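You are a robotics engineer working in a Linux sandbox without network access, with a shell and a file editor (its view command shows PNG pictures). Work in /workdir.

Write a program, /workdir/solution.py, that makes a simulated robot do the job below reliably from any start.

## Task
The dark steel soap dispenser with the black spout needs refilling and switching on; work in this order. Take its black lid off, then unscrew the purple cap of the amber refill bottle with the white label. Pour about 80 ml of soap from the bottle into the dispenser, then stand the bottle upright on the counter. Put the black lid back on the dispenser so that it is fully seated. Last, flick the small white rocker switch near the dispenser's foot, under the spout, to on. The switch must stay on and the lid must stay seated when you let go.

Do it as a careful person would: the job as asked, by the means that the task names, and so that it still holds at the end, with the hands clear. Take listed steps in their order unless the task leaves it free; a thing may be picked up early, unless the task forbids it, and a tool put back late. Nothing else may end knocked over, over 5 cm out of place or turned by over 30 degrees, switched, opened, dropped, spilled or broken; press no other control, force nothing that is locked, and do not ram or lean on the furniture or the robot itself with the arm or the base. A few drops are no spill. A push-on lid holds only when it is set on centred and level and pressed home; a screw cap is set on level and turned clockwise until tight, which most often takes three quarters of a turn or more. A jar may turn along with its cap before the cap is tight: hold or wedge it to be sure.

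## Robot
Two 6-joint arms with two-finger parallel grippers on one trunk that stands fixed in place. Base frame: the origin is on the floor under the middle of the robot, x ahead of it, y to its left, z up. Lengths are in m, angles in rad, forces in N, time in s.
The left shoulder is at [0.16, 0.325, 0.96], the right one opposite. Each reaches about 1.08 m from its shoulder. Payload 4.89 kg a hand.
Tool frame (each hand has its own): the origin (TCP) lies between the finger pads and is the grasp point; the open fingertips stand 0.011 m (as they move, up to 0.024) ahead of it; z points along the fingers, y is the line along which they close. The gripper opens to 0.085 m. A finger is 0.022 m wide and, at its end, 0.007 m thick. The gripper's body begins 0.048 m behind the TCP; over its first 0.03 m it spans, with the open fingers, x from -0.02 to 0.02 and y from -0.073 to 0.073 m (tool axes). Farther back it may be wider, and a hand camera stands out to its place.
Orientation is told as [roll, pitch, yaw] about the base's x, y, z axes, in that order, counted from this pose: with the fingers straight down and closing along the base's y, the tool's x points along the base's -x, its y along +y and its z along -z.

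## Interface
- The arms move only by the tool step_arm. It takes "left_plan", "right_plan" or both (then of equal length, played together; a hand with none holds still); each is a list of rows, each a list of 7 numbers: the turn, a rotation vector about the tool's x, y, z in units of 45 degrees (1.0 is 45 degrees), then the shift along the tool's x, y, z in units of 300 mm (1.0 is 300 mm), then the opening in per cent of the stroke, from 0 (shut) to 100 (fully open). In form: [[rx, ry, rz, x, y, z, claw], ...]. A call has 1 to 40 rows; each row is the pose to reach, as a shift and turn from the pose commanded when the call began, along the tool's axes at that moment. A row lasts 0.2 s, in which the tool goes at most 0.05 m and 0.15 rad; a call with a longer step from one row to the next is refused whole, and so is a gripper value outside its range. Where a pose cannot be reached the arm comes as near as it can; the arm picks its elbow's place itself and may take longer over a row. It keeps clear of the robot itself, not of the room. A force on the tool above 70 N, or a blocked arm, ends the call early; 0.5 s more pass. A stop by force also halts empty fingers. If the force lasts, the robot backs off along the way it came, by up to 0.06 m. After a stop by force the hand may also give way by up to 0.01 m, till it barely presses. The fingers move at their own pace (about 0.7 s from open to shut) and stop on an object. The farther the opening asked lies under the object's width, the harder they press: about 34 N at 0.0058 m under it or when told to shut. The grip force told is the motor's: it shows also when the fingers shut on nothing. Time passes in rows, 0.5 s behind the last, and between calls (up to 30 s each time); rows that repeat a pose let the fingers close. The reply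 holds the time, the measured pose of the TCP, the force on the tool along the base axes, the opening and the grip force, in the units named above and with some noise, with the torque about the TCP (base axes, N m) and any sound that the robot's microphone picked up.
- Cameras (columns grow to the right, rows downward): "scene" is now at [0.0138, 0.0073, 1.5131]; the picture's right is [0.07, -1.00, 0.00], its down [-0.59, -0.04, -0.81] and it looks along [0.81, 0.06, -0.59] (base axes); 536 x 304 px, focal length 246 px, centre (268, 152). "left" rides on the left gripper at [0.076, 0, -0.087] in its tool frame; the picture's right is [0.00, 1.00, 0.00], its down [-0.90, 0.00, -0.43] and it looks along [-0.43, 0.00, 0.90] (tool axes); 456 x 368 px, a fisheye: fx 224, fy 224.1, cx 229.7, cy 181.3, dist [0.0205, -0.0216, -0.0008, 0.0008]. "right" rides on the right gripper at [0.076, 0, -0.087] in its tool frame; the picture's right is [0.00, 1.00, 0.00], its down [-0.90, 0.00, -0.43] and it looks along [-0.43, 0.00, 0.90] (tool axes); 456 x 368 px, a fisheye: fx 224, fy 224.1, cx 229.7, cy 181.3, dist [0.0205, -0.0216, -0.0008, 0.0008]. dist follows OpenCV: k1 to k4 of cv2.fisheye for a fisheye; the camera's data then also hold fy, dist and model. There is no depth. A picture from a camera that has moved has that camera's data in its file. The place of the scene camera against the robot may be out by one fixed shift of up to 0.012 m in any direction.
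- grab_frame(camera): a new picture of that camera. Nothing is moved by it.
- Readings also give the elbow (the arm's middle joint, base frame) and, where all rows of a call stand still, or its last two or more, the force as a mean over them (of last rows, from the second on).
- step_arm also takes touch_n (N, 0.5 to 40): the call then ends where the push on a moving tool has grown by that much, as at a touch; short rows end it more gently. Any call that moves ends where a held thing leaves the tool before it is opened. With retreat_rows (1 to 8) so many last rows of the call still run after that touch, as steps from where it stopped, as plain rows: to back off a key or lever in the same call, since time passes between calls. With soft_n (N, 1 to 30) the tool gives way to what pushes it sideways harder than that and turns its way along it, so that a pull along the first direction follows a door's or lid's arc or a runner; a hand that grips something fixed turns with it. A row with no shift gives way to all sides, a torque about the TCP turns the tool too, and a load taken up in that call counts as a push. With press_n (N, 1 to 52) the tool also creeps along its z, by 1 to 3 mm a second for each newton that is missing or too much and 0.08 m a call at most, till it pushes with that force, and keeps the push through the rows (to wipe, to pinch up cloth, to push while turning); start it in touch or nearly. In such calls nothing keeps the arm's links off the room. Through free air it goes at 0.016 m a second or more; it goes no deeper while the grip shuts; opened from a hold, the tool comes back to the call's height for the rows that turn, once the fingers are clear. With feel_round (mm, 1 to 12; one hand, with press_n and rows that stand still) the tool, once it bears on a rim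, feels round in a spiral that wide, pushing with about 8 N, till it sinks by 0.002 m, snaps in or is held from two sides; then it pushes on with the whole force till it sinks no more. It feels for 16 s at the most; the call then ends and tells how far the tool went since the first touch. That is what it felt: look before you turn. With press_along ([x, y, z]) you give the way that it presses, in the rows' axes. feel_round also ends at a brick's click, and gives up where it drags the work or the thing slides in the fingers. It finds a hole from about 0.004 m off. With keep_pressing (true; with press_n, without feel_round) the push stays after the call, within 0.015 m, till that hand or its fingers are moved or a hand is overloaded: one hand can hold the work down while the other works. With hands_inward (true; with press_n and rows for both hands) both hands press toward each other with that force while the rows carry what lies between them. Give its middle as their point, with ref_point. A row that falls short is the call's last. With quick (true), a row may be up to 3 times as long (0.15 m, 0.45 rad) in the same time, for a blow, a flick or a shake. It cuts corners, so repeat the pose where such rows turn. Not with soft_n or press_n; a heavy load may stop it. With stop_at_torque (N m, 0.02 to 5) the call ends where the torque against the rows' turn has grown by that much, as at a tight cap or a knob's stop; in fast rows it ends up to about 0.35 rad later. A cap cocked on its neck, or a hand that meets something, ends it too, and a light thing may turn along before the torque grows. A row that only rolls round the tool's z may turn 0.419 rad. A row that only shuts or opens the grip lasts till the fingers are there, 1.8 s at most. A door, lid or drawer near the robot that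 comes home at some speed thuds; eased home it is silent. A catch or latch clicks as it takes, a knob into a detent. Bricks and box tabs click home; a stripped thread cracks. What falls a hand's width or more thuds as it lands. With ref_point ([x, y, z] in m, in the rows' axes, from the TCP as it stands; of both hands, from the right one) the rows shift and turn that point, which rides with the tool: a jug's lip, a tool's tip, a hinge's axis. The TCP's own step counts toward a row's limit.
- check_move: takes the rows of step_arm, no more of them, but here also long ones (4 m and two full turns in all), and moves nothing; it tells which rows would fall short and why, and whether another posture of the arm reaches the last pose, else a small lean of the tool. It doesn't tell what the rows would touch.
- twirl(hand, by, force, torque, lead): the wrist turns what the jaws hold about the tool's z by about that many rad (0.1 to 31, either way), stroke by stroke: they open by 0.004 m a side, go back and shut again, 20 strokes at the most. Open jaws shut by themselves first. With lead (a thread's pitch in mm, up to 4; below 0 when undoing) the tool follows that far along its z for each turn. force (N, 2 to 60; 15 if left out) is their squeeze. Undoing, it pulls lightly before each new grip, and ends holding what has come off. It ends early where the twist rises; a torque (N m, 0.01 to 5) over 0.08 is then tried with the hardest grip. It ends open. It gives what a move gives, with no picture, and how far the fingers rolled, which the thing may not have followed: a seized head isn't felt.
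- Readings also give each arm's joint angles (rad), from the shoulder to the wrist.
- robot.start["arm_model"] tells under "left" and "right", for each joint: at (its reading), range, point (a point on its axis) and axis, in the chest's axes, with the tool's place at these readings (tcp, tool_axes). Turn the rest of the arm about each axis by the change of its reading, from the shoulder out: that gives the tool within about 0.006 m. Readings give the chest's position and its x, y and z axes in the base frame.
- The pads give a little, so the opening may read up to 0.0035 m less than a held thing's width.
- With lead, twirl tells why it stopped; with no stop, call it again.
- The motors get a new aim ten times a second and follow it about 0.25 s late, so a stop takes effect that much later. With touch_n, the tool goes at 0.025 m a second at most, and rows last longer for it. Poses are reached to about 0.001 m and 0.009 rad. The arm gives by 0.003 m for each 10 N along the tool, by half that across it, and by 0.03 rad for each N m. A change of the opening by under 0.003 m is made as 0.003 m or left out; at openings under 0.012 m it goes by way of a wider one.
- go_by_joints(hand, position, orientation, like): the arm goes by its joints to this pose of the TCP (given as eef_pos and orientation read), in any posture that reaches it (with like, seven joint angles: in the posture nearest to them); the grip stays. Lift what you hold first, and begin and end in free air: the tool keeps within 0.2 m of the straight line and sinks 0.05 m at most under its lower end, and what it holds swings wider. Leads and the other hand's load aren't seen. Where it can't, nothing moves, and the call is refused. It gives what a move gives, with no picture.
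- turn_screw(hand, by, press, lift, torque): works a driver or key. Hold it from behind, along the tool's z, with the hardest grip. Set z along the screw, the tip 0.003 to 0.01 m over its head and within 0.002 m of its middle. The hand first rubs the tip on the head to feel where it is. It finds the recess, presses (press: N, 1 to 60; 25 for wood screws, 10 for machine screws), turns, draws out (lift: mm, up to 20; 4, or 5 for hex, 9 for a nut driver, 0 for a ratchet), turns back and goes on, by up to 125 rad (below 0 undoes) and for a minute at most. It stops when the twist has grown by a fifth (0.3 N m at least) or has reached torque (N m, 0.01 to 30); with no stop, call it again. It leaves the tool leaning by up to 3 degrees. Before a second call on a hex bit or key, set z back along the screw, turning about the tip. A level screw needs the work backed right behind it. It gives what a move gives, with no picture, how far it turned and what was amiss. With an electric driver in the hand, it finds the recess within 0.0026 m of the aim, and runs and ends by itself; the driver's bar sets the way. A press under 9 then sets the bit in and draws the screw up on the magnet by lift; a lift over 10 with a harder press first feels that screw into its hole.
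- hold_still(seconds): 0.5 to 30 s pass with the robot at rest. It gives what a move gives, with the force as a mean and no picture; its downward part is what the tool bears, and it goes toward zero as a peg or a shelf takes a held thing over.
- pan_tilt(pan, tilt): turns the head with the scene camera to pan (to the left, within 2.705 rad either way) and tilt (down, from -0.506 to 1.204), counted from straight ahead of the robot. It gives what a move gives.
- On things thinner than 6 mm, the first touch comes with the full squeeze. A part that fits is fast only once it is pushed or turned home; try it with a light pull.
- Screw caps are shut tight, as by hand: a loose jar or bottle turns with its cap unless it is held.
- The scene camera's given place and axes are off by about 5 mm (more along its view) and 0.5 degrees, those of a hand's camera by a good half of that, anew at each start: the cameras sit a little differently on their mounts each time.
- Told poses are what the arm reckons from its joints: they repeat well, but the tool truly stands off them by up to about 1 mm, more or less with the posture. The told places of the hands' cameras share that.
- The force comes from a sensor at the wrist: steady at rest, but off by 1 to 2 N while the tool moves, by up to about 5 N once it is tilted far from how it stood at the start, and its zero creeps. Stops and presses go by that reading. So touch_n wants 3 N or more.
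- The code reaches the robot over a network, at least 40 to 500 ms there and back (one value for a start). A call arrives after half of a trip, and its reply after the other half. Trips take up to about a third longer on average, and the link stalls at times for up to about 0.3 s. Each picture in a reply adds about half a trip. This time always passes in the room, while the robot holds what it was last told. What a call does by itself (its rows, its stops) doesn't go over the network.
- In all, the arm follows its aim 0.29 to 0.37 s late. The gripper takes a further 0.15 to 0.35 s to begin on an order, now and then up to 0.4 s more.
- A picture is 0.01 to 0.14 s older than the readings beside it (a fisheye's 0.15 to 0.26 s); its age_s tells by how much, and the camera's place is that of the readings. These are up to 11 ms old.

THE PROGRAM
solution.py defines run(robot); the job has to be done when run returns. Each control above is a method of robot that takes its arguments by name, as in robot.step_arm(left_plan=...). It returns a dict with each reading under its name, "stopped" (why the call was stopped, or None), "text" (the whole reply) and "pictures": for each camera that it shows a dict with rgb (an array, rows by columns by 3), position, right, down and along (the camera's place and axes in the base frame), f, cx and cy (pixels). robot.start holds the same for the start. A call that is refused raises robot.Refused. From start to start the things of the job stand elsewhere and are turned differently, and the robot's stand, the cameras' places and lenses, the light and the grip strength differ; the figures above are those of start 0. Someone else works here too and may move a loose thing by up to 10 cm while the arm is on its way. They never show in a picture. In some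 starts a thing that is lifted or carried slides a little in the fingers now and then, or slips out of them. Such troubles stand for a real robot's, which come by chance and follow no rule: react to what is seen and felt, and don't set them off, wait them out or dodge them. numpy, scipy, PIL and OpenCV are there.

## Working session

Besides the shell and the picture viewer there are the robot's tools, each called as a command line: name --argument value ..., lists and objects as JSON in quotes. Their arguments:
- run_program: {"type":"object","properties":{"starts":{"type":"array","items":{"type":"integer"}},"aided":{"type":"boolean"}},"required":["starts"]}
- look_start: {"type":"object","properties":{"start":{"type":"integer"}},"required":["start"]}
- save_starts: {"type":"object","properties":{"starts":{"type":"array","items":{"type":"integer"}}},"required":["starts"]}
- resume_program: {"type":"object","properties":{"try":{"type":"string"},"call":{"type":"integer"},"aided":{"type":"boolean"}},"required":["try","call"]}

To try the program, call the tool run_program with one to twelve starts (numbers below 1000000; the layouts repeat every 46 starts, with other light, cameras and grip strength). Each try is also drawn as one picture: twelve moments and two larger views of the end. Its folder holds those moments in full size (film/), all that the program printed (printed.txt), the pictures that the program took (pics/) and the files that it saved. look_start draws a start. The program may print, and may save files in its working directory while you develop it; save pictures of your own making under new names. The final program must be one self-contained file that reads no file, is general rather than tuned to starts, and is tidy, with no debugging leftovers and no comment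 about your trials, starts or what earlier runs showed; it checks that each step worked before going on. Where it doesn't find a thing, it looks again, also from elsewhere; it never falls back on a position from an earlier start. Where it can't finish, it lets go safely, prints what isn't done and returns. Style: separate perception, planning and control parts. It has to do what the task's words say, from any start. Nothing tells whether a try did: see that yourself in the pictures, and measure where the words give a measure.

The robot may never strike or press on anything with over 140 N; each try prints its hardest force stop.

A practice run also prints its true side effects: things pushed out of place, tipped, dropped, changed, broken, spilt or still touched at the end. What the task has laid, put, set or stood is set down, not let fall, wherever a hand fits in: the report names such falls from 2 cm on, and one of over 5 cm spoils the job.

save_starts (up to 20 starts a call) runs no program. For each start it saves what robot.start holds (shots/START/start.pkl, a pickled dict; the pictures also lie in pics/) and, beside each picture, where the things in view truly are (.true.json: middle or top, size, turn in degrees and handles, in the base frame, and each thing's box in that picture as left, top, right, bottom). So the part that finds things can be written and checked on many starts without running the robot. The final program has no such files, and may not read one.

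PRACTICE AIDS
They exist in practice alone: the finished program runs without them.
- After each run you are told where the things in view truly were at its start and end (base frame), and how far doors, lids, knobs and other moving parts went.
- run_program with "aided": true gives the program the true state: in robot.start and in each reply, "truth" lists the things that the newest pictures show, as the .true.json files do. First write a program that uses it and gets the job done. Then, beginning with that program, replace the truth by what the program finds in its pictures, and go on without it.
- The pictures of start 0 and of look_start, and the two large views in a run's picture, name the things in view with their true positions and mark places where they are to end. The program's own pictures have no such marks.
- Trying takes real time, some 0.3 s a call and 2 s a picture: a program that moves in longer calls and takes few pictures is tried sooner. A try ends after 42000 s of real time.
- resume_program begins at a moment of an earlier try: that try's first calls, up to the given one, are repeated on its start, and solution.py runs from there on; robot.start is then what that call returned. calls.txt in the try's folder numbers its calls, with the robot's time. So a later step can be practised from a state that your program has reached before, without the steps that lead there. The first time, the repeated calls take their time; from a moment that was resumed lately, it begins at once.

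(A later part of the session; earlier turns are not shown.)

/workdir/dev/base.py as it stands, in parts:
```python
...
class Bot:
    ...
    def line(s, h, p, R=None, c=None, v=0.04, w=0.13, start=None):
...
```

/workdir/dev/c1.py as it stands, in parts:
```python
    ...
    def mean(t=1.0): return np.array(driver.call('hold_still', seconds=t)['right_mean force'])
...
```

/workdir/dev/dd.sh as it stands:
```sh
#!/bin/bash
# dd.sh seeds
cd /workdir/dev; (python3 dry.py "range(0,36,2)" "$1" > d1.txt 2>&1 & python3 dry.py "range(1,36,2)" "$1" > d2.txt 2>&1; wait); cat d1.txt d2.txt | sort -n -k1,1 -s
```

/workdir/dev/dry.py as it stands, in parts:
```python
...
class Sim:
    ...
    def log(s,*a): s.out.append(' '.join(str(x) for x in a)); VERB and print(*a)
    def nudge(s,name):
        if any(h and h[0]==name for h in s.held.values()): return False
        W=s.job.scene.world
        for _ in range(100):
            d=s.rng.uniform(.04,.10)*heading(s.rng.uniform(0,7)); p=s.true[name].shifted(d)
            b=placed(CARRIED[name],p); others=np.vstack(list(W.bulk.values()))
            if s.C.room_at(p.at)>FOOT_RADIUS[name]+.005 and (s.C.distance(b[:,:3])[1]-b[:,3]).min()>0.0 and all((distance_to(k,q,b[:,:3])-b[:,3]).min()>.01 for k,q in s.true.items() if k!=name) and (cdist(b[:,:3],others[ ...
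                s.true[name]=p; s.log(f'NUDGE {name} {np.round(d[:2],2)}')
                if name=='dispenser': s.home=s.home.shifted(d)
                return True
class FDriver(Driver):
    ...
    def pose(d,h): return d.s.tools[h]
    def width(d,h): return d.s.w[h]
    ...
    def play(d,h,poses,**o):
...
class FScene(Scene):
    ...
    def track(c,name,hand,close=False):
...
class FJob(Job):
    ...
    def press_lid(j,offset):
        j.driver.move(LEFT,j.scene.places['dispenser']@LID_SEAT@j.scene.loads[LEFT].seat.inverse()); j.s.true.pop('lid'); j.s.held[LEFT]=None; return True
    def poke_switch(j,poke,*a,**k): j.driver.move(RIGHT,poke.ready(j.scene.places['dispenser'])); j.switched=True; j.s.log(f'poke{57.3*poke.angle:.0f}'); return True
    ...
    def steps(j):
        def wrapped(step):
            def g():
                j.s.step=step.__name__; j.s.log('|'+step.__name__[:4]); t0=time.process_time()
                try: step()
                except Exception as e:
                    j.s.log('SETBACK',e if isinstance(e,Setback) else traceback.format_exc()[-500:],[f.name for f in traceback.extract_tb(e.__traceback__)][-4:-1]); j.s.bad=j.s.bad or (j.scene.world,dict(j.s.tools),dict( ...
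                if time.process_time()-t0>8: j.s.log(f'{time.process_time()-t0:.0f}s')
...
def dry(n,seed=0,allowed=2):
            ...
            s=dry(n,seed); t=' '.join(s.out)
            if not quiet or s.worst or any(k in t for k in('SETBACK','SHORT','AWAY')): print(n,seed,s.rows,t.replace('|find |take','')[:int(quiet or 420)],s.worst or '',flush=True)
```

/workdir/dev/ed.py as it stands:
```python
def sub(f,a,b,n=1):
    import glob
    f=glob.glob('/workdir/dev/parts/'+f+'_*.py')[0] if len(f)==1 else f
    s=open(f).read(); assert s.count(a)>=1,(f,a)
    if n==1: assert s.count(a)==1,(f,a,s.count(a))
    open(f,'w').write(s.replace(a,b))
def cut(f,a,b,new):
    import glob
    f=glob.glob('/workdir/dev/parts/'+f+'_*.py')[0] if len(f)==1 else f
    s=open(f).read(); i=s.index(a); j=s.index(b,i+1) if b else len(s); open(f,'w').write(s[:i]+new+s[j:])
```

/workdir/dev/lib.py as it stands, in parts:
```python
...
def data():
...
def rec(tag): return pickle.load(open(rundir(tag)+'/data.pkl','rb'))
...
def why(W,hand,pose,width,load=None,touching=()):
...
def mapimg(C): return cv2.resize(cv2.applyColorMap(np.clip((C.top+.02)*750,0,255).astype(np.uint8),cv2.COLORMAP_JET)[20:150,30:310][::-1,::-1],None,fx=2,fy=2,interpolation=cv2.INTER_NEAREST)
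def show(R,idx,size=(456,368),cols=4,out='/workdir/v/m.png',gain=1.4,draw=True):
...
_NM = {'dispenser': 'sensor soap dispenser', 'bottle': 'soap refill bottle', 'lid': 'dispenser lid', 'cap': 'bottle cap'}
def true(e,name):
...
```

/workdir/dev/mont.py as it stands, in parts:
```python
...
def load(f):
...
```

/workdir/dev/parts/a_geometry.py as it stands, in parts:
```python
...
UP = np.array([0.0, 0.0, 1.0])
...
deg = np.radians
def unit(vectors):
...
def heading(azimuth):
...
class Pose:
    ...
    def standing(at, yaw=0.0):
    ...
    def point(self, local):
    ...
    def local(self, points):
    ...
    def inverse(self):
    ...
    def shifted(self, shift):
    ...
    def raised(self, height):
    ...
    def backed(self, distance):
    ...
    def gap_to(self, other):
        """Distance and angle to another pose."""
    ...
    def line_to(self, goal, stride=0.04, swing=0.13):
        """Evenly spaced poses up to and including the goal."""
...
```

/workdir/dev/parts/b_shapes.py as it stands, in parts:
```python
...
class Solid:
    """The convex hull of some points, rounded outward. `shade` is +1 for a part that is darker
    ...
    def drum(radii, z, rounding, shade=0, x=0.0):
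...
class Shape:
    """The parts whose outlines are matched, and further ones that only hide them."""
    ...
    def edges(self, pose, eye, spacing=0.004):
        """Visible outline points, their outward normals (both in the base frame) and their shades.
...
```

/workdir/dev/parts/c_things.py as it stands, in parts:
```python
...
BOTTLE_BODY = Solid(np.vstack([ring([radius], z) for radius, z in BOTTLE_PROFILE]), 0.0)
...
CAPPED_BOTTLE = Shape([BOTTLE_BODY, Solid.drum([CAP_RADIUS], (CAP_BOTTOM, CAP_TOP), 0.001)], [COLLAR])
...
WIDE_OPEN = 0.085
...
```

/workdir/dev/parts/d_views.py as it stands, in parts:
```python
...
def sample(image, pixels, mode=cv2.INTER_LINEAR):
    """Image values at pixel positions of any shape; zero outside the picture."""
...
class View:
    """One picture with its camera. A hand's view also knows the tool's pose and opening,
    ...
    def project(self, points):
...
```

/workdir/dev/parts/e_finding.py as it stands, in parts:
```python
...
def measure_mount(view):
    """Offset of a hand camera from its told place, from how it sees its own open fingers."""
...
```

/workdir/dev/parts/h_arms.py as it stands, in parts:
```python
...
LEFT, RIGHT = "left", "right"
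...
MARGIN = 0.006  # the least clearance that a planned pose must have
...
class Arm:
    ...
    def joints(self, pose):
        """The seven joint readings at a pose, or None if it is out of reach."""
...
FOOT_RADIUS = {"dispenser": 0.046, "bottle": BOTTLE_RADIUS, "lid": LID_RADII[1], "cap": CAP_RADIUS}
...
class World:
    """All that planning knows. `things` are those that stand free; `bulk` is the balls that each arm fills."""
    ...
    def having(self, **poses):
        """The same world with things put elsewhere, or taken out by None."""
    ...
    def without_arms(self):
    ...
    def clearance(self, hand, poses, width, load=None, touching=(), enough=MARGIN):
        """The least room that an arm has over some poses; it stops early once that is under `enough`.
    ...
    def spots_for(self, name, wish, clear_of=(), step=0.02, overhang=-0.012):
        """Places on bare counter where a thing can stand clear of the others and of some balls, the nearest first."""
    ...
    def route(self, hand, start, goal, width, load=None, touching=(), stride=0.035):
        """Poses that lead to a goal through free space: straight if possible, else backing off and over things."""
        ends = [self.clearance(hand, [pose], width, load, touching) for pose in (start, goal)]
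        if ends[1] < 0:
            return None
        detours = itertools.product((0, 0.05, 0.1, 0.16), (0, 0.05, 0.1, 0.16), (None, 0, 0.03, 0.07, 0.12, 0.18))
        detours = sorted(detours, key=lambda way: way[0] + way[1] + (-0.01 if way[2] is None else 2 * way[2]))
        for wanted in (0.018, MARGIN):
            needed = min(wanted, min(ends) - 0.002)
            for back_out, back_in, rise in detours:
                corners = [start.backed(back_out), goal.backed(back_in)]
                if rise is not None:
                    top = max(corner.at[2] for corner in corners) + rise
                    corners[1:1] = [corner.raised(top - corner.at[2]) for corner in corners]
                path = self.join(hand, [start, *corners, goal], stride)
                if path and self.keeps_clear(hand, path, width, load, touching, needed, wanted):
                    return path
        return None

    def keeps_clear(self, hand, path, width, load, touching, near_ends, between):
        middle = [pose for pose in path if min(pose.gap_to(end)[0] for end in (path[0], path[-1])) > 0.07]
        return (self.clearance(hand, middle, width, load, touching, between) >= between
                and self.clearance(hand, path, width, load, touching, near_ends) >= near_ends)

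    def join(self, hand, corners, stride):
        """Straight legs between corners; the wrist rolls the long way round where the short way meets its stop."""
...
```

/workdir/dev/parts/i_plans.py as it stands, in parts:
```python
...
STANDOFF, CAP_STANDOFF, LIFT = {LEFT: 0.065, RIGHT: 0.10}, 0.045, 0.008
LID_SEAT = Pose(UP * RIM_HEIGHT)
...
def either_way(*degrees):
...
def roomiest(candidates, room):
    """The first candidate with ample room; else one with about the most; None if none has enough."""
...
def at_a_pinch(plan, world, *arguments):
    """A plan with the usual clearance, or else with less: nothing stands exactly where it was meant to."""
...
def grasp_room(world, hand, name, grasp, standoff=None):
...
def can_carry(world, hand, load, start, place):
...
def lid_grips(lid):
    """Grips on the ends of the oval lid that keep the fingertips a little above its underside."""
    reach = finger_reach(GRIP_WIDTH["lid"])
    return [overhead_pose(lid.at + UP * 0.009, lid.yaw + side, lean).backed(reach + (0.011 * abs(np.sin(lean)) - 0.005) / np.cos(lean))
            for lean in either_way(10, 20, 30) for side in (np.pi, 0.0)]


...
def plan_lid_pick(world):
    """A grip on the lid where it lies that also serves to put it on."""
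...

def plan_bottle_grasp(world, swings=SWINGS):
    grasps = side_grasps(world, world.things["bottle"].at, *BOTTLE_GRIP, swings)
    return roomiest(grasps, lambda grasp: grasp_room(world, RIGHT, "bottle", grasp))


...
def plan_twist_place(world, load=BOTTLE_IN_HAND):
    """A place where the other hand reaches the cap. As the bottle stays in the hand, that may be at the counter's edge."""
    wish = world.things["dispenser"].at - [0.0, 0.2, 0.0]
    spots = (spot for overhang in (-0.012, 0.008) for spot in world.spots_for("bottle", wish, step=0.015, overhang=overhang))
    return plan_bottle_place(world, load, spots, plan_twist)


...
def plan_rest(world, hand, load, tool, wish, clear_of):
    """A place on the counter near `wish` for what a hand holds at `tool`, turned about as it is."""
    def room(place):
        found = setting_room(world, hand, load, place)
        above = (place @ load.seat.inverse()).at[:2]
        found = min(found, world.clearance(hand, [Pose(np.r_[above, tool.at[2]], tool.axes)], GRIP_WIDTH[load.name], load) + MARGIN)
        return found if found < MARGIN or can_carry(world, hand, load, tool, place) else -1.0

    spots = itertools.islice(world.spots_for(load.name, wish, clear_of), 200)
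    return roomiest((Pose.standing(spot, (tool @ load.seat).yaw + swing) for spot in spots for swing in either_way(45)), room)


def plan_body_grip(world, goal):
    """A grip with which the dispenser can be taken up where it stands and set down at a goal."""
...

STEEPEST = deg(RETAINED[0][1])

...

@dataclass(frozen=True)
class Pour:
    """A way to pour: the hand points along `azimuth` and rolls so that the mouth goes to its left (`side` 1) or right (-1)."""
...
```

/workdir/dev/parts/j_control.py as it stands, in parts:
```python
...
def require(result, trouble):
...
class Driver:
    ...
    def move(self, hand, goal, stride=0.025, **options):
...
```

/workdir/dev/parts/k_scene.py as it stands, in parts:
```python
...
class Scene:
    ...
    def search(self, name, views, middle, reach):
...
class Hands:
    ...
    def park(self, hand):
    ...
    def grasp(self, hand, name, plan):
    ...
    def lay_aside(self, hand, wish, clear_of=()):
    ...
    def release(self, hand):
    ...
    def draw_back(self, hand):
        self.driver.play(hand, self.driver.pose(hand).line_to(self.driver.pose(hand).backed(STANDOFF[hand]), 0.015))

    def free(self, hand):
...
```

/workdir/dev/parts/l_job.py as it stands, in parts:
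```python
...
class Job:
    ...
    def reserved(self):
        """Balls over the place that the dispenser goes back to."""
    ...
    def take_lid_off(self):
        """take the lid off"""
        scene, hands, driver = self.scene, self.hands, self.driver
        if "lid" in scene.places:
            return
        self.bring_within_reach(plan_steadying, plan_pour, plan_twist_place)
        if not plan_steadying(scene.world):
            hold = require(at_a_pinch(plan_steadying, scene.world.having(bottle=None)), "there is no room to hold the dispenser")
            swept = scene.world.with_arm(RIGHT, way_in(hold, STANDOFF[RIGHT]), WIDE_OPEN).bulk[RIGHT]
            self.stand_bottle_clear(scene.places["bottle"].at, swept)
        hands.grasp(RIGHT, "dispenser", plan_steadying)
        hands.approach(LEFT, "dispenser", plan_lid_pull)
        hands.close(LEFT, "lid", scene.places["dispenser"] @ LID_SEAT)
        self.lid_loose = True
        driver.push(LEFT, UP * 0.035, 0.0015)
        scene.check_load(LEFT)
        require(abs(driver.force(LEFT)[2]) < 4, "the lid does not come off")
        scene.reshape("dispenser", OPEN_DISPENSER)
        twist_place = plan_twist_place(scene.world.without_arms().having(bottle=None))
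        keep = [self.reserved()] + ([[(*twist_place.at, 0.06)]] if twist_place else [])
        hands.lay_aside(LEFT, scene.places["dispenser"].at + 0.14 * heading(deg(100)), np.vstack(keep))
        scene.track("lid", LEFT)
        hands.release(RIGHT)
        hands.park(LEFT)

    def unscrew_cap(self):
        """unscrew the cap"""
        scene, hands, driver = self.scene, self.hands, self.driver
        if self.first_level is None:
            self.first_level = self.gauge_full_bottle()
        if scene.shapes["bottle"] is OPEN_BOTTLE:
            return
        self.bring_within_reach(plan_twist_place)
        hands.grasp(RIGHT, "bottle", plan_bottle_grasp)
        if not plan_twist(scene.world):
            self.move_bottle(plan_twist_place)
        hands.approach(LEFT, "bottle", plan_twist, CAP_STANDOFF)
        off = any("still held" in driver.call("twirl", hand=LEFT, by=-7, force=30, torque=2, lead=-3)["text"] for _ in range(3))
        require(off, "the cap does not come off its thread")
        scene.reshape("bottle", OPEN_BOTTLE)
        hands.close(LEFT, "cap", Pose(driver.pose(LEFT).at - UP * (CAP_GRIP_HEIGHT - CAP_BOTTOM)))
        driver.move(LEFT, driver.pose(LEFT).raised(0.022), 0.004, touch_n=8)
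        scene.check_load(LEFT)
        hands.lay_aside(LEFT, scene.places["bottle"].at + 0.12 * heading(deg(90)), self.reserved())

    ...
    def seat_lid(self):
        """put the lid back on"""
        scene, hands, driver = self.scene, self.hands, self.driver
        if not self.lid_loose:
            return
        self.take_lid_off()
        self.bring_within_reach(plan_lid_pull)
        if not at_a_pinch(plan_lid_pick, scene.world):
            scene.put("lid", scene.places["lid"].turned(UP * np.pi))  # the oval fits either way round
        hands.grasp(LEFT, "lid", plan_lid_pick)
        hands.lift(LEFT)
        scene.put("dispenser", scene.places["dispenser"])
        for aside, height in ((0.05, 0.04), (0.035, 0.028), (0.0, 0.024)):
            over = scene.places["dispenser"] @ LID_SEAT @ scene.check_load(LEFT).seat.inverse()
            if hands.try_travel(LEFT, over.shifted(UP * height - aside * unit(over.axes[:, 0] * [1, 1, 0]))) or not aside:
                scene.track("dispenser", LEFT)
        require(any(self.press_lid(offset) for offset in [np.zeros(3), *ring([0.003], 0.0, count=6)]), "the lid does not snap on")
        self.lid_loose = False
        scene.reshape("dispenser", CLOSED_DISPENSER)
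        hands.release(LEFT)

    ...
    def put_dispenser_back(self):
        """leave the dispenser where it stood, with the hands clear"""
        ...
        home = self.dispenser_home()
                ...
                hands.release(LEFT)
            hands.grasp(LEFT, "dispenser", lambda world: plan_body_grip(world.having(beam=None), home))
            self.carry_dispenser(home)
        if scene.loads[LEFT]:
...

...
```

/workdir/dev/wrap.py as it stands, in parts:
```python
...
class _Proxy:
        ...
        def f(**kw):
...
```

```bash
cd /workdir/dev && cat > x.py <<'E'
del __import__('sys').argv[1:]
exec(open('dry.py').read())
_route=World.route
def route(W,hand,start,goal,width,load=None,touching=(),stride=.035):
    r=_route(W,hand,start,goal,width,load,touching,stride)
    if not r and [f.name for f in traceback.extract_stack()][-2]=='try_travel' and 'visit' not in [f.name for f in traceback.extract_stack()]:
        print('  NOROUTE',hand,SIM.step,{k:np.round(p.at[:2],2).tolist() for k,p in W.things.items()})
        for p in (start,goal): print('    ',np.round(p.at,3),np.round(np.degrees(W.arms[hand].joints(p))),why(W,hand,p,width,load,touching))
    return r
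World.route=route
for n,seed in ((11,1),(27,2),(3,4),(26,2)): print(n,seed); dry(n,seed,0)
E
python3 x.py
```

```text
11 1
  NOROUTE left seat_lid {'dispenser': [0.83, 0.13], 'cap': [0.7, 0.19], 'bottle': [0.89, -0.22]}
     [0.766 0.19  0.904] [  10.   33.    0.   97.  159.   98. -167.] {'slack': 0.007, 'top': (0.009, 0), 'clutter': (0.161, 14), 'dispenser': (0.006, 32), 'cap': (0.028, 0), 'bottle': (0.331, 36), 'other': (0.521, 26)}
     [0.776 0.127 1.086] [  16.   26.    0.   78.  132.  100. -162.] {'slack': 0.012, 'top': (0.191, 3), 'clutter': (0.198, 3), 'dispenser': (0.018, 0), 'cap': (0.186, 7), 'bottle': (0.286, 42), 'other': (0.471, 24)}
  NOROUTE left seat_lid {'dispenser': [0.83, 0.13], 'cap': [0.7, 0.19], 'bottle': [0.89, -0.22]}
     [0.766 0.19  0.904] [  10.   33.    0.   97.  159.   98. -167.] {'slack': 0.007, 'top': (0.009, 0), 'clutter': (0.161, 14), 'dispenser': (0.006, 32), 'cap': (0.028, 0), 'bottle': (0.331, 36), 'other': (0.521, 26)}
     [0.79  0.129 1.074] [  15.   28.    0.   76.  133.  100. -162.] {'slack': 0.011, 'top': (0.179, 3), 'clutter': (0.182, 3), 'dispenser': (0.006, 0), 'cap': (0.179, 7), 'bottle': (0.28, 38), 'other': (0.472, 24)}
  NOROUTE left seat_lid {'dispenser': [0.83, 0.13], 'cap': [0.7, 0.19], 'bottle': [0.89, -0.22]}
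     [0.766 0.19  0.904] [  10.   33.    0.   97.  159.   98. -167.] {'slack': 0.007, 'top': (0.009, 0), 'clutter': (0.161, 14), 'dispenser': (0.006, 32), 'cap': (0.028, 0), 'bottle': (0.331, 36), 'other': (0.521, 26)}
     [0.825 0.132 1.07 ] [  14.   32.    0.   70.  131.  100. -163.] {'slack': 0.011, 'top': (0.175, 3), 'clutter': (0.16, 3), 'dispenser': (0.006, 0), 'cap': (0.189, 7), 'bottle': (0.272, 36), 'other': (0.48, 23)}
27 2
  NOROUTE right switch_on {'cap': [0.74, 0.23], 'bottle': [0.66, -0.43], 'dispenser': [0.69, 0.14]}
     [ 0.58 -0.44  1.18] [-43.  -4.   0. 102. -31. -30. -34.] {'slack': 0.031, 'top': (0.293, 34), 'clutter': (0.303, 6), 'cap': (0.706, 35), 'bottle': (0.099, 34), 'dispenser': (0.549, 35), 'other': (0.508, 35)}
     [0.735 0.027 0.929] [  7.  58.   0.  51. -24. -19. -54.] {'slack': 0.013, 'top': (0.035, 23), 'clutter': (0.094, 6), 'cap': (0.162, 35), 'bottle': (0.021, 3), 'dispenser': (0.064, 35), 'other': (0.094, 35)}
3 4
  NOROUTE left take_lid_off {'bottle': [0.9, -0.27], 'dispenser': [0.81, 0.17], 'lid': [0.87, 0.31]}
     [0.87  0.308 0.96 ] [  -2.   48.    0.   48.   96.   90. -136.] {'slack': 0.034, 'top': (0.076, 34), 'clutter': (0.008, 24), 'bottle': (0.484, 28), 'dispenser': (0.074, 23), 'lid': (0.061, 34), 'other': (0.146, 35)}
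     [0.622 0.322 1.269] [ -6.  -3.   0.  82. 101.  84. -15.] {'slack': 0.075, 'top': (0.396, 34), 'clutter': (0.211, 34), 'bottle': (0.613, 35), 'dispenser': (0.288, 35), 'lid': (0.426, 34), 'other': (0.15, 35)}
26 2
  NOROUTE right unscrew_cap {'dispenser': [0.82, 0.05], 'lid': [0.77, 0.31]}
     [ 0.892 -0.359  0.983] [ -9.  36.   0.  85.  26. -77.  -1.] {'slack': 0.066, 'top': (0.009, 4), 'clutter': (0.084, 0), 'dispenser': (0.308, 43), 'lid': (0.575, 43), 'other': (0.608, 26)}
     [0.833 0.193 0.983] [  37.   68.    0.   24.   -3. -119.    3.] {'slack': 0.017, 'top': (0.009, 4), 'clutter': (0.13, 49), 'dispenser': (0.012, 37), 'lid': (0.062, 7), 'other': (0.117, 26)}
```

```bash
cd /workdir/dev && cat > x.py <<'E'
exec(open('ed.py').read())
cut('h','''        detours = itertools.product(''','    def keeps_clear','''        for wanted, sidesteps in ((0.018, 0), (MARGIN, 400)):
            needed = min(wanted, min(ends) - 0.002)
            for corners in detours(start, goal, sidesteps):
                path = self.join(hand, [start, *corners, goal], stride)
                if path and self.keeps_clear(hand, path, width, load, touching, needed, wanted):
                    return path
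        return None

''')
sub('h','''straight if possible, else backing off and over things."""''','''a wide berth if possible, else a narrow one."""''')
sub('h','''through free space: a wide''','''through free space, giving things a wide''')
sub('h','''@dataclass(frozen=True)
class Load:''','''def detours(start, goal, sidesteps):
    """Corners of ways between two poses, the plainest first: straight, backing off, over things, and at last stepping aside."""
    def over(first, last, rise):
        top = max(first.at[2], last.at[2]) + (rise or 0)
        return [first, last] if rise is None else [first, first.raised(top - first.at[2]), last.raised(top - last.at[2]), last]

    ways = itertools.product((0, 0.05, 0.1, 0.16), (0, 0.05, 0.1, 0.16), (None, 0, 0.03, 0.07, 0.12, 0.18))
    for back_out, back_in, rise in sorted(ways, key=lambda way: way[0] + way[1] + (-0.01 if way[2] is None else 2 * way[2])):
        yield over(start.backed(back_out), goal.backed(back_in), rise)
    dice = np.random.default_rng(0)
    for size in np.linspace(0.3, 1, sidesteps):
        first, last = (end.shifted(size * dice.uniform([-0.15, -0.15, -0.03], [0.15, 0.15, 0.1]) * (dice.random() < 0.7)) for end in (start, goal))
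        yield over(first, last, None if dice.random() < 0.5 else 0.2 * size * dice.random())


@dataclass(frozen=True)
class Load:''')
sub('i','''    wish = world.things["dispenser"].at - [0.0, 0.2, 0.0]
    spots = (spot for overhang in (-0.012, 0.008) for spot in world.spots_for("bottle", wish, step=0.015, overhang=overhang))
''','''    dispenser = world.things["dispenser"].at
    spots = (spot for overhang in (-0.012, 0.008) for spot in world.spots_for("bottle", dispenser - [0, 0.2, 0], (), 0.015, overhang)
             if spot[1] < dispenser[1])
''')
sub('i','for lean in either_way(10, 20, 30) for side in (np.pi, 0.0)]','for lean in either_way(10, 20, 30, 42) for side in (np.pi, 0.0)]')
sub('i','''def plan_bottle_grasp(''','''def plan_lid_fetch(world):
    return roomiest(lid_grips(world.things["lid"]), lambda grip: grasp_room(world, LEFT, "lid", grip))


def plan_bottle_grasp(''')
sub('i','''for swing in either_way(45)), room)''','''for swing in either_way(45, 90)), room)''')
sub('i','''        return found if found < MARGIN or can_carry(world, hand, load, tool, place) else -1.0
''','''        if found < MARGIN or load.name == "lid" and not plan_lid_pick(world.without_arms().having(lid=place)):
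            return -1.0
        return found if can_carry(world, hand, load, tool, place) else -1.0
''')
sub('k','''        self.driver.play(hand, self.driver.pose(hand).line_to(self.driver.pose(hand).backed(STANDOFF[hand]), 0.015))
''','''        """Backs the empty hand off, as far as there is room behind it."""
        tool, world = self.driver.pose(hand), self.scene.world

        def room(pose):
            return world.clearance(hand, [pose], self.driver.width(hand), touching=world.things)

        least = min(room(tool), MARGIN) - MARGIN
        self.driver.play(hand, [tool, *itertools.takewhile(lambda pose: room(pose) >= least, tool.line_to(tool.backed(STANDOFF[hand]), 0.015))])
''')
cut('l','        twist_place = plan_twist_place','    def unscrew_cap','''        self.lay_lid_aside()
        hands.release(RIGHT)
        hands.park(LEFT)

    def lay_lid_aside(self):
        """Lays the lid toward the left arm, clear of the places that the dispenser and the bottle will need."""
        scene = self.scene
        twist_place = plan_twist_place(scene.world.without_arms().having(bottle=None))
        keep = [self.reserved()] + ([[(*twist_place.at, 0.06)]] if twist_place else [])
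        self.hands.lay_aside(LEFT, scene.places["dispenser"].at + 0.16 * heading(deg(125)), np.vstack(keep))
        scene.track("lid", LEFT)

''')
sub('l','''        hands.grasp(LEFT, "lid", plan_lid_pick)
''','''        if not at_a_pinch(plan_lid_pick, scene.world):
            hands.grasp(LEFT, "lid", plan_lid_fetch)
            self.lay_lid_aside()
        hands.grasp(LEFT, "lid", plan_lid_pick)
''')
sub('l','''            hands.grasp(LEFT, "dispenser", lambda world: plan_body_grip(world.having(beam=None), home))
''','''            if not scene.loads[LEFT]:
                home = require(at_a_pinch(plan_way_home, scene.world.having(beam=None), home), "its place is out of reach")
                hands.grasp(LEFT, "dispenser", lambda world: plan_body_grip(world.having(beam=None), home))
''')
sub('i','''STEEPEST =''','''def plan_way_home(world, home):
    """The dispenser's own place, or else the nearest one to which it can be moved."""
    spots = itertools.chain([home.at], itertools.islice(world.spots_for("dispenser", home.at, step=0.015), 100))
    places = (Pose.standing(spot, home.yaw + swing) for spot in spots for swing in either_way(15))
    return next((place for place in places if plan_body_grip(world, place)), None)


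STEEPEST =''')
sub('dry.py',"j.driver.move(LEFT,j.scene.places['dispenser']@LID_SEAT@j.scene.loads[LEFT].seat.inverse());","g=j.scene.places['dispenser']@LID_SEAT@j.scene.loads[LEFT].seat.inverse(); require(j.driver.pose(LEFT).gap_to(g)[0]<.04,'not over'); j.driver.move(LEFT,g);")
sub('dry.py',"if name=='dispenser': s.home=s.home.shifted(d)","if name=='dispenser' and s.step!='put_dispenser_back': s.home=s.home.shifted(d)")
sub('dry.py',"""s.log('SETBACK',e if""","""s.log('SETBACK',str(e).replace('there is ','') if""")
sub('dry.py',"""traceback.extract_tb(e.__traceback__)][-4:-1]""","""traceback.extract_tb(e.__traceback__)][-4:-1:2]""")
sub('dry.py',"""any(k in t for k in('SETBACK','SHORT','AWAY'))""","""any(k in t for k in('FAILED','SHORT','AWAY','0s')) or t.count('SETBACK')>t.count('NUDGE')""")
E
python3 x.py;  time Q=300 ./dd.sh "range(0,5)"
```

```text
3 1 596  |unsc b(33,22) |pour b(32,-28) |seat NUDGE lid [ 0.09 -0.  ] SETBACK no room to reach the lid ['grasp', 'approach'] |seat SETBACK no room to reach the lid ['grasp', 'approach'] |seat SETBACK no room to reach the lid ['grasp', 'approach'] FAILED 
3 3 590  |unsc b(32,22) |pour b(32,-28) |seat NUDGE lid [ 0.04 -0.01] SETBACK no room to reach the lid ['grasp', 'approach'] |seat SETBACK no room to reach the lid ['grasp', 'approach'] |seat SETBACK no room to reach the lid ['grasp', 'approach'] FAILED 
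4 3 849  d(3,-45) b(5,-4) |unsc b(28,22) |pour b(40,-66) |seat NUDGE lid [ 0.05 -0.04] SETBACK no room to reach the lid ['grasp', 'approach'] |seat SETBACK no room to reach the lid ['grasp', 'approach'] |seat SETBACK no room to reach the lid ['grasp', 'approach'] FAILED AWAY [0.03 0.79] 
5 2 645  d(7,1) |unsc b(9,5) |pour b(20,-13) |seat NUDGE lid [0.04 0.03] SETBACK no room to reach the lid ['grasp', 'approach'] |seat SETBACK no room to reach the lid ['grasp', 'approach'] |seat SETBACK no room to reach the lid ['grasp', 'approach'] FAILED AWAY [0.07 0.01] 
7 1 673  NUDGE dispenser [0.04 0.09] |unsc b(33,24) |pour b(43,-33) |seat SETBACK no room to reach the lid ['grasp', 'approach'] |seat SETBACK no room to reach the lid ['grasp', 'approach'] |seat SETBACK no room to reach the lid ['grasp', 'approach'] FAILED 
10 3 906  d(7,45) NUDGE dispenser [0.06 0.02] SETBACK no room to reach the dispenser ['grasp', 'approach'] |take d(7,-0) |unsc b(31,21) |pour b(51,-39) |seat |swit poke-68 |put_ d(14,-30) AWAY [0.   0.26] 
26 0 865  d(0,45) |unsc d(3,-1) b(38,27) 10s |pour b(32,-29) |seat |swit poke68 |put_ d(3,-44) 
30 3 653  |unsc b(9,3) |pour b(6,20) |seat NUDGE lid [0.05 0.08] SETBACK no room to reach the lid ['grasp', 'approach'] |seat SETBACK no room to reach the lid ['grasp', 'approach'] |seat SETBACK no room to reach the lid ['grasp', 'approach'] FAILED 
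32 2 682  b(16,-4) |unsc b(8,5) |pour b(7,-32) |seat NUDGE lid [0.05 0.02] SETBACK no room to reach the lid ['grasp', 'approach'] |seat SETBACK no room to reach the lid ['grasp', 'approach'] |seat SETBACK no room to reach the lid ['grasp', 'approach'] FAILED 
real	4m11.246s
user	6m37.845s
sys	0m0.570s
```

```bash
cd /workdir/dev && cat > x.py <<'E'
del __import__('sys').argv[1:]
exec(open('dry.py').read())
ims=[]
def px(p): return (int((309-(p[1]+.85)/.005)*4),int((149-(p[0]-.35)/.005)*4))
for n,seed in ((3,3),(4,3),(5,2),(7,1),(30,3),(32,2)):
    s=dry(n,seed,0); W,tools,loads,job=s.bad; im=cv2.resize(mapimg(W.counter),None,fx=2,fy=2,interpolation=cv2.INTER_NEAREST)
    for k,p in W.things.items(): cv2.circle(im,px(p.at),int(FOOT_RADIUS[k]*800),(255,255,255),1); cv2.line(im,px(p.at),px(p.point((.108 if k=='dispenser' else .03,0,0))),(255,255,255))
    ims.append(im[50:380,50:550]); print(n,np.round(W.things['lid'].at,2),round(np.degrees(W.things['lid'].yaw)))
    res=[]
    for g in lid_grips(W.things['lid']):
        w=why(W,LEFT,g,WIDE_OPEN,None,['lid']); res.append('-' if w=='unreachable' else min(((v if k=='slack' else v[0],k[:3]+str('' if k=='slack' else v[1])) for k,v in w.items() if k not in('top','lid'))))
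    print(' '.join(r if r=='-' else f'{r[1]}:{r[0]*1000:.0f}' for r in res))
cv2.imwrite('/workdir/v/m.png',np.vstack([np.hstack(ims[:3]),np.hstack(ims[3:])]))
E
python3 x.py
```

```text
3 [0.88 0.25 0.87] -134
clu6:-19 dis24:-31 dis22:-0 clu7:-29 clu7:-29 dis24:-31 dis22:-26 clu8:-39 clu8:-39 dis24:-31 dis22:-44 - - dis22:-44 dis21:-44 - - dis21:-44
4 [0.82 0.17 0.87] -162
dis22:-44 dis22:-44 dis22:-24 dis22:-44 dis22:-44 dis22:-24 dis25:-20 dis25:-20 dis22:-20 dis35:-5 dis24:-31 - - dis35:-3 dis24:-19 - - dis35:1
5 [0.77 0.39 0.87] -74
clu24:-13 dis24:-7 clu24:-17 clu17:-26 clu17:-26 dis24:-25 clu24:-10 clu21:-30 clu21:-30 dis24:-31 dis21:-27 clu23:-29 clu23:-29 dis24:-31 dis21:-44 clu23:-27 clu23:-27 dis21:-44
7 [0.67 0.4  0.87] -65
clu28:-6 clu29:-6 clu28:-0 clu29:-10 clu28:-10 dis24:-20 dis21:-1 clu29:-14 clu24:-24 dis24:-31 dis21:-23 clu20:-28 clu24:-29 dis24:-31 dis21:-44 clu21:-43 clu21:-43 dis21:-44
30 [0.79 0.34 0.87] 66
clu21:-4 clu24:-31 clu21:-35 clu24:-31 clu23:16 clu21:-35 clu21:-44 clu24:-28 clu23:37 clu21:-44 clu20:-44 clu24:-4 dis20:23 clu20:-44 clu19:-44 dis20:8 dis20:8 clu19:-44
32 [0.73 0.33 0.87] -62
clu24:-10 clu29:-1 clu24:-11 clu17:-19 clu17:-19 dis24:-4 clu6:-10 clu17:-25 clu17:-25 dis24:-16 clu6:-26 clu22:-24 clu22:-24 clu6:-26 dis20:-34 clu23:-24 clu23:-24 dis20:-34
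```

View /workdir/v/m.png

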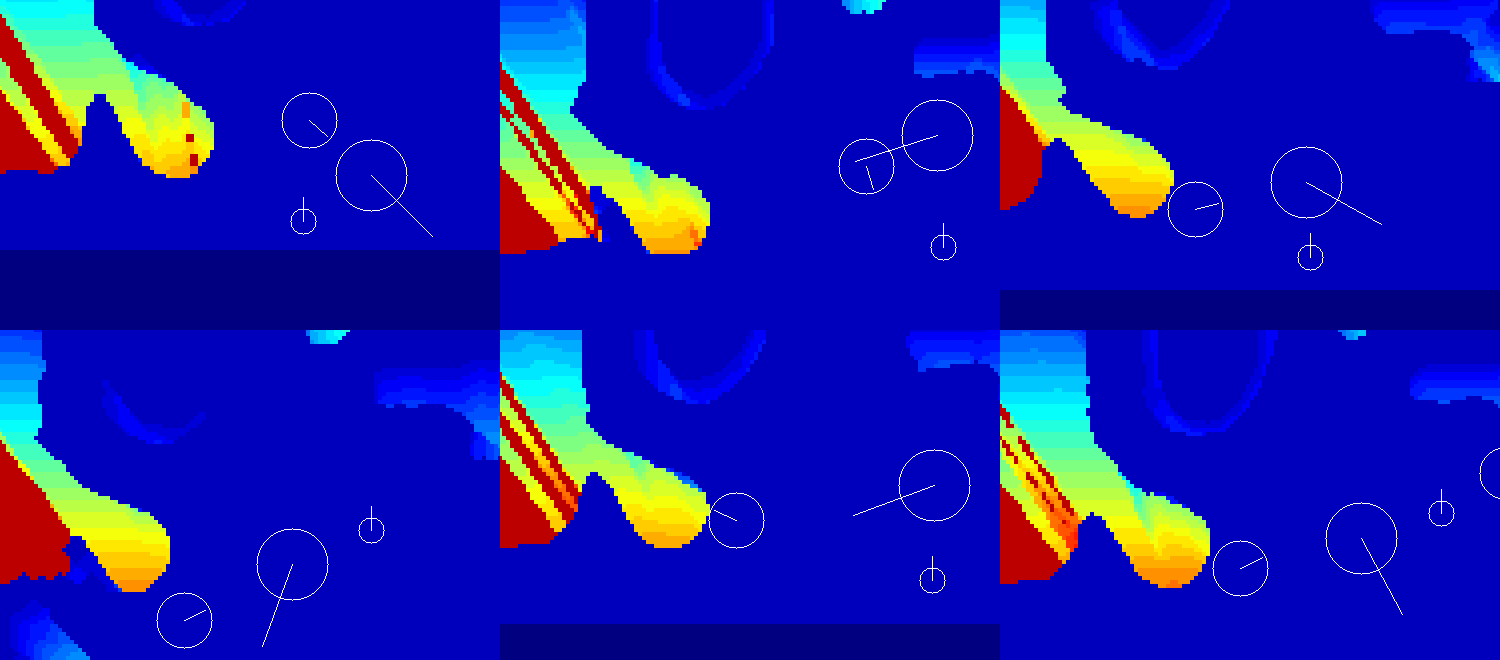

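```bash
cd /workdir/dev && cat > x.py <<'E'
exec(open('lib.py').read())
names=set()
for d in sorted(glob.glob('/workdir/runs/02[0-6]_start*')):
    try: R=pickle.load(open(d+'/data.pkl','rb'))
    except Exception: continue
    seen={}
    for e in R['views']:
        for k,t in e['truth'].items():
            names.add(k)
            if k not in _NM.values(): seen.setdefault(k,[]).append(t['centre'])
    for k,v in seen.items():
        if np.ptp(v,axis=0).max()>.004: print(d,k,np.ptp(v,axis=0))
print(names)
E
python3 x.py; grep -h moved /workdir/runs/02[0-6]*/log.txt | python3 -c "
import sys,re
for l in sys.stdin:
    v=[float(x) for x in re.search(r'\[([-\d.]+), ([-\d.]+), ([-\d.]+)\]',l[12:]).groups()]
    if abs(v[2])<3 and max(abs(v[0]),abs(v[1]))>8: print(l.strip())" | head -20; ls /workdir/runs/026_start11; head -c 1500 /workdir/runs/026_start11/calls.txt
```

```text
calls.txt
data.pkl
film
film.png
log.txt
pics
printed.txt
solution.py
1 1.6 s pan_tilt
2 4.5 s step_arm
3 8.1 s go_by_joints
4 11.2 s step_arm
5 11.6 s grab_frame
6 15.0 s step_arm
7 15.4 s grab_frame
8 18.1 s step_arm
9 18.4 s grab_frame
10 21.1 s step_arm
11 21.4 s grab_frame
12 22.1 s grab_frame
13 32.2 s step_arm
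14 32.6 s grab_frame
15 34.5 s step_arm
16 34.9 s grab_frame
17 38.4 s step_arm
18 38.9 s grab_frame
19 42.4 s step_arm
20 42.8 s grab_frame
21 44.6 s step_arm
22 47.3 s step_arm
23 50.4 s step_arm
24 50.9 s grab_frame
25 52.8 s step_arm
26 53.2 s grab_frame
27 56.1 s step_arm
28 56.5 s grab_frame
29 59.4 s step_arm
30 59.8 s grab_frame
31 61.6 s step_arm
32 63.6 s step_arm
33 69.7 s step_arm
34 70.0 s grab_frame
35 70.7 s grab_frame
36 75.7 s step_arm
37 76.1 s grab_frame
38 77.8 s step_arm
39 78.3 s grab_frame
40 81.2 s step_arm
41 83.3 s step_arm
42 85.4 s step_arm
43 85.9 s grab_frame
44 88.1 s step_arm
45 90.6 s step_arm
46 94.1 s step_arm
47 97.2 s step_arm
48 97.7 s grab_frame
49 100.0 s step_arm
50 100.4 s grab_frame
51 102.8 s step_arm
52 103.2 s grab_frame
53 106.7 s step_arm
54 107.2 s grab_frame
55 110.8 s step_arm
56 111.2 s grab_frame
57 113.0 s step_arm
58 116.0 s step_arm
59 117.9 s step_arm
60 118.4 s grab_frame
61 122.0 s step_arm
62 122.6 s grab_frame
63 124.5 s step_arm
64 128.2 s step_arm
65 128.5 s grab_frame
66 129.2 s grab_frame
67 129.8 s grab_frame
68 132.4 s step_arm
69 132.8 s grab_frame
70 133.4 s grab_frame
71 133.9 s grab_frame
72 136.5 s step_arm
73 137.0 s grab_frame
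74 138.7 s step_arm
75 164.5 s tTraceback (most recent call last):
  File "/workdir/dev/x.py", line 10, in <module>
    if k not in _NM.values(): seen.setdefault(k,[]).append(t['centre'])
                                                           ~^^^^^^^^^^
KeyError: 'centre'
```

```bash
cd /workdir/dev && sed -i "s/if k not in _NM.values(): seen/if k not in _NM.values() and 'centre' in t: seen/" x.py && python3 x.py; ls -d /workdir/runs/0[12]*_start* | sed 's/.*start//' | sort -n | uniq -c | tr '\n' ' ' | tr -s ' '
```

```text
/workdir/runs/022_start0 heated roller [0.   0.13 0.  ]
/workdir/runs/022_start0 baby soother [0.05 0.03 0.  ]
/workdir/runs/022_start8 heated roller [0.   0.13 0.  ]
/workdir/runs/023_start10 baby soother [0.05 0.03 0.  ]
/workdir/runs/023_start10 heated roller [0.    0.065 0.   ]
/workdir/runs/023_start4 heated roller [0.    0.065 0.   ]
/workdir/runs/023_start7 heated roller [0.    0.065 0.   ]
/workdir/runs/024_start0 heated roller [0.   0.13 0.  ]
/workdir/runs/024_start0 baby soother [0.05 0.03 0.  ]
/workdir/runs/024_start1 heated roller [0.    0.065 0.   ]
/workdir/runs/024_start13 dispenser switch [0.042 0.012 0.007]
/workdir/runs/024_start13 heated roller [0.   0.13 0.  ]
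/workdir/runs/024_start8 dispenser switch [0.008 0.009 0.008]
/workdir/runs/024_start8 heated roller [0.055 0.13  0.   ]
/workdir/runs/025_start1 heated roller [0.    0.065 0.   ]
/workdir/runs/025_start10 heated roller [0.   0.13 0.  ]
/workdir/runs/025_start10 dispenser switch [0.002 0.056 0.009]
/workdir/runs/025_start10 baby soother [0.05 0.03 0.  ]
/workdir/runs/025_start2 heated roller [0.   0.13 0.  ]
/workdir/runs/025_start5 heated roller [0.    0.065 0.   ]
/workdir/runs/025_start5 dispenser switch [0.055 0.028 0.012]
/workdir/runs/025_start6 heated roller [0.   0.13 0.  ]
/workdir/runs/025_start9 heated roller [0.055 0.13  0.   ]
/workdir/runs/025_start9 dispenser switch [0.015 0.005 0.009]
/workdir/runs/026_start11 heated roller [0.055 0.13  0.   ]
/workdir/runs/026_start11 dispenser switch [0.005 0.    0.   ]
/workdir/runs/026_start11 baby soother [0.05 0.03 0.  ]
/workdir/runs/026_start12 heated roller [0.    0.065 0.   ]
/workdir/runs/026_start12 baby soother [0.05 0.03 0.  ]
/workdir/runs/026_start12 dispenser switch [0.008 0.007 0.   ]
/workdir/runs/026_start14 baby soother [0.05 0.03 0.  ]
/workdir/runs/026_start15 heated roller [0.    0.065 0.   ]
/workdir/runs/026_start3 heated roller [0.    0.065 0.   ]
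/workdir/runs/026_start4 heated roller [0.055 0.13  0.   ]
/workdir/runs/026_start4 dispenser switch [0.027 0.05  0.009]
/workdir/runs/026_start4 baby soother [0.05 0.03 0.  ]
/workdir/runs/026_start6 heated roller [0.   0.13 0.  ]
/workdir/runs/026_start7 baby soother [0.05 0.03 0.  ]
/workdir/runs/026_start7 heated roller [0.   0.13 0.  ]
{'makeup chest top drawer', 'heated roller', 'water jug', 'heated roller set', 'makeup brush', 'comb', 'ultrasonic cleaner', 'care chest top drawer', 'cleaner button', 'sensor soap dispenser', 'trinket dish', 'baby soother', 'hairbrush', 'hair dryer switch', 'reading glasses', 'soap refill bottle', 'hair dryer', 'roller switch', 'silver ring', 'flosser tank', 'water flosser', 'air filter', 'flosser hose', 'makeup chest middle drawer', 'bottle cap', 'counter', 'flosser wand', 'flosser dial', 'dispenser lid', 'dental brace', 'roller set lid', 'jet button', 'dispenser switch', 'gold ring', 'care chest middle drawer', 'cleaner lid'}
 9 0 4 1 3 2 2 3 3 4 3 5 3 6 3 7 4 8 3 9 2 10 3 11 1 12 3 13 1 14 1 15 2 16 5 17 1 18 1 19 1 20 2 21 1 22 1 23 1 24 3 25 1 26 2 27 1 28 1 29 1 30 2 31 1 32 1 33 2 34 1 35 
```

```bash
cd /workdir/dev && cat > x.py <<'E'
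exec(open('lib.py').read())
R=rec('026_start11'); idx=[i for i,e in enumerate(R['views']) if any(t[0]=='load' and t[1]=='bottle' for t in e.get('tags',[]))]
for i in idx:
    e=R['views'][i]; t=[t for t in e['tags'] if t[0]=='load'][0]; p=Pose(t[2],t[3]); print(i,e['step'],e['width'],np.round((p.point(UP*.099)-e['truth']['soap refill bottle']['centre'])*1000,1),round(np.degrees(p.lean)), {k:v for k,v in e['truth']['soap refill bottle'].items() if k not in('centre','name','box','size')})
show(R,idx[:8],size=(456,368),cols=4)
E
python3 x.py
```

```text
23 unscrew_cap 0.0624 [-0.4  0.1  0.3] 0 {'yaw': -155.0, 'tilt': 0, 'foot_top_z': [0.882, 1.081]}
24 unscrew_cap 0.0616 [1.6 0.5 6.6] 0 {'yaw': -135.0, 'tilt': 2, 'foot_top_z': [0.876, 1.076]}
36 pour_soap 0.0616 [0.7 0.9 6.4] 0 {'yaw': -135.0, 'tilt': 1, 'foot_top_z': [0.883, 1.082]}
37 pour_soap 0.0616 [-1.1 -1.2 -2.1] 1 {'yaw': -145.0, 'tilt': 1, 'foot_top_z': [0.932, 1.132]}
39 pour_soap 0.0616 [-0.8 -2.3 -0.1] 60 {'yaw': -151.0, 'tilt': 60, 'foot_top_z': [0.979, 1.148]}
41 pour_soap 0.0616 [-0.6 -2.4  0.6] 85 {'yaw': -158.0, 'tilt': 85, 'foot_top_z': [1.034, 1.132]}
43 pour_soap 0.0616 [-1.1 -1.1 -2.1] 0 {'yaw': -144.0, 'tilt': 0, 'foot_top_z': [0.941, 1.139]}
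44 pour_soap 0.0616 [-1.4 -0.8 -1.7] 0 {'yaw': -151.0, 'tilt': 0, 'foot_top_z': [0.885, 1.084]}
```

View /workdir/v/m.png

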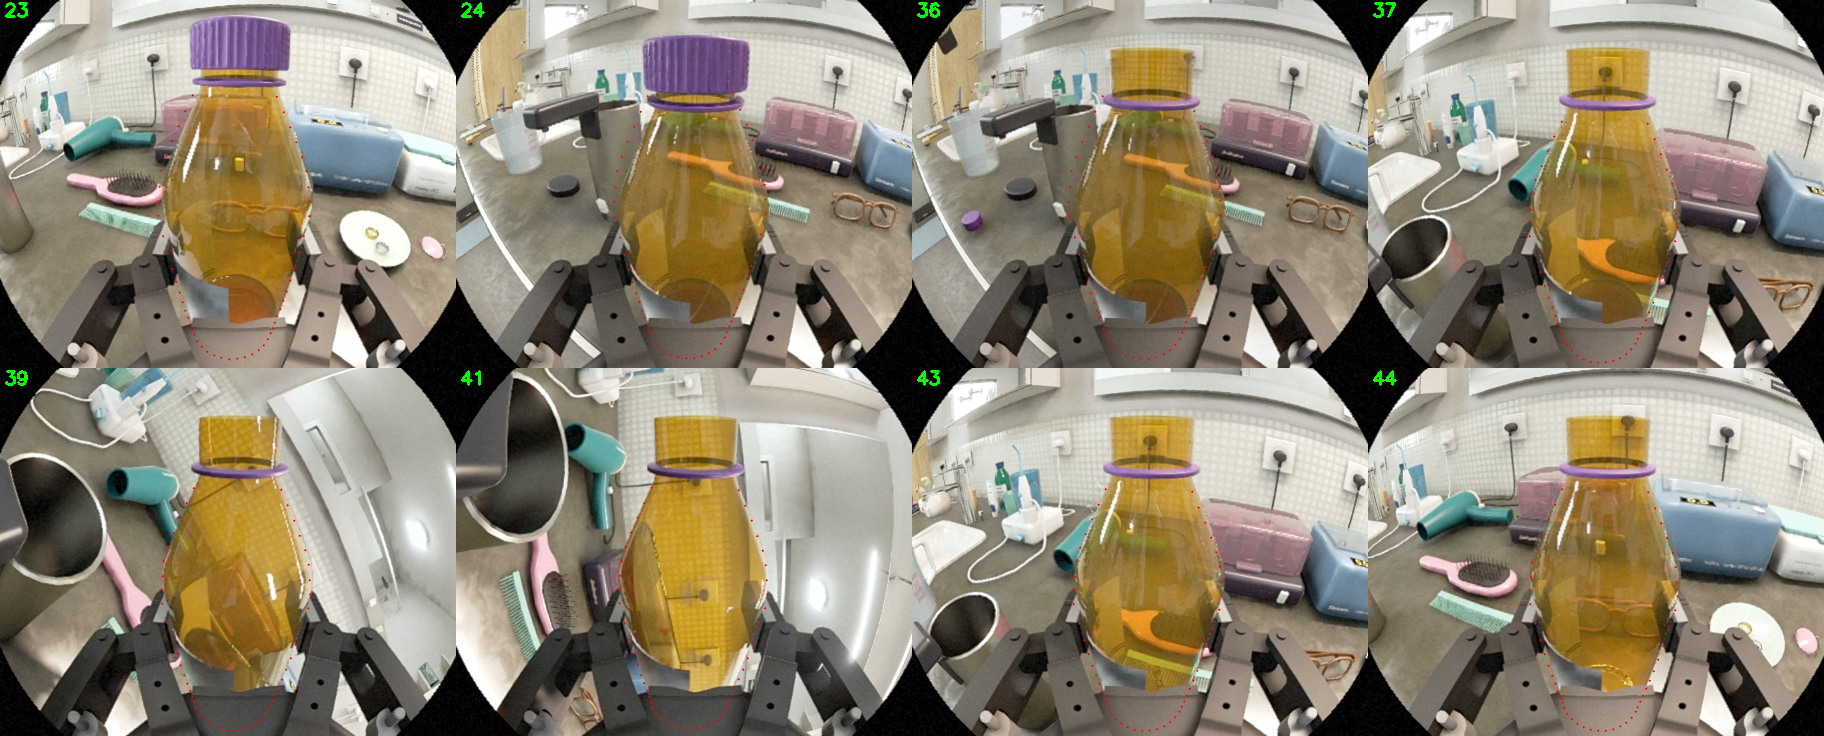

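```bash
cd /workdir/dev && cat > x.py <<'E'
exec(open('lib.py').read())
from scipy.optimize import minimize
S=[]
for tag in ['026_start6','026_start7','026_start14','026_start12','025_start1','025_start9','025_start5','025_start10','025_start2']:
    R=rec(tag); es=[e for e in R['views'] if e['camera']=='right' and e['width']>.084]
    m=np.median([measure_mount(View(e['pic'],Pose(*e['tool']),e['width'])) for e in es],0)
    for e in R['views']:
        if e['camera']=='right' and any(t[0]=='load' and t[1]=='bottle' for t in e.get('tags',[])) and e['truth']['soap refill bottle']['tilt']==0:
            S.append((tag,e['step'],View(e['pic'],Pose(*e['tool']),e['width'],m),true(e,'bottle')))
print(len(S))
# rectified strips through the axis, averaged in purple / amber
def rect(v,p):
    side=unit(np.cross(p.at-v.eye,UP)); x=np.arange(-.036,.036,.0002); z=np.arange(.21,.125,-.0002)
    P=p.at+x[None,:,None]*side+z[:,None,None]*UP
    return sample(v.rgb,v.project(P),cv2.INTER_CUBIC)[...,::-1].astype(np.float32)
ims=[]
for step in ('unscrew_cap','pour_soap'):
    A=[rect(v,p) for _,s,v,p in S if s==step]; im=np.mean(A,0).astype(np.uint8); im=cv2.resize(im,None,fx=2,fy=2)
    v,p=[(v,p) for _,s,v,p in S if s==step][0]; side=unit(np.cross(p.at-v.eye,UP)); n=np.cross(side,UP); print(p.local(v.eye))
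    NECK=Solid.drum([0.0135],(0.18,0.198),0.0003); RING=Solid.drum([0.016],(0.1800,0.1820),0.0009)
    sh=Shape([BOTTLE_BODY,RING,NECK if step=='pour_soap' else CAPPED_BOTTLE.parts[1]])
    P,_,_=sh.edges(p,v.eye,.002); t=((p.at-v.eye)@n)/((P-v.eye)@n); Q=v.eye+(P-v.eye)*t[:,None]-p.at
    for q in Q: cv2.circle(im,(int((q@side+.036)/.0001),int((.21-q[2])/.0001)),2,(0,0,255),-1)
    ims.append(im)
cv2.imwrite('/workdir/v/m.png',np.hstack(ims))
pickle.dump([(t,s,v.rgb,v.eye,v.axes,p.at) for t,s,v,p in S][:1],open('/tmp/s.pkl','wb'))
E
python3 x.py
```

```text
44
[ 0.0453 -0.064   0.1817]
[ 0.0465 -0.0622  0.1825]
```

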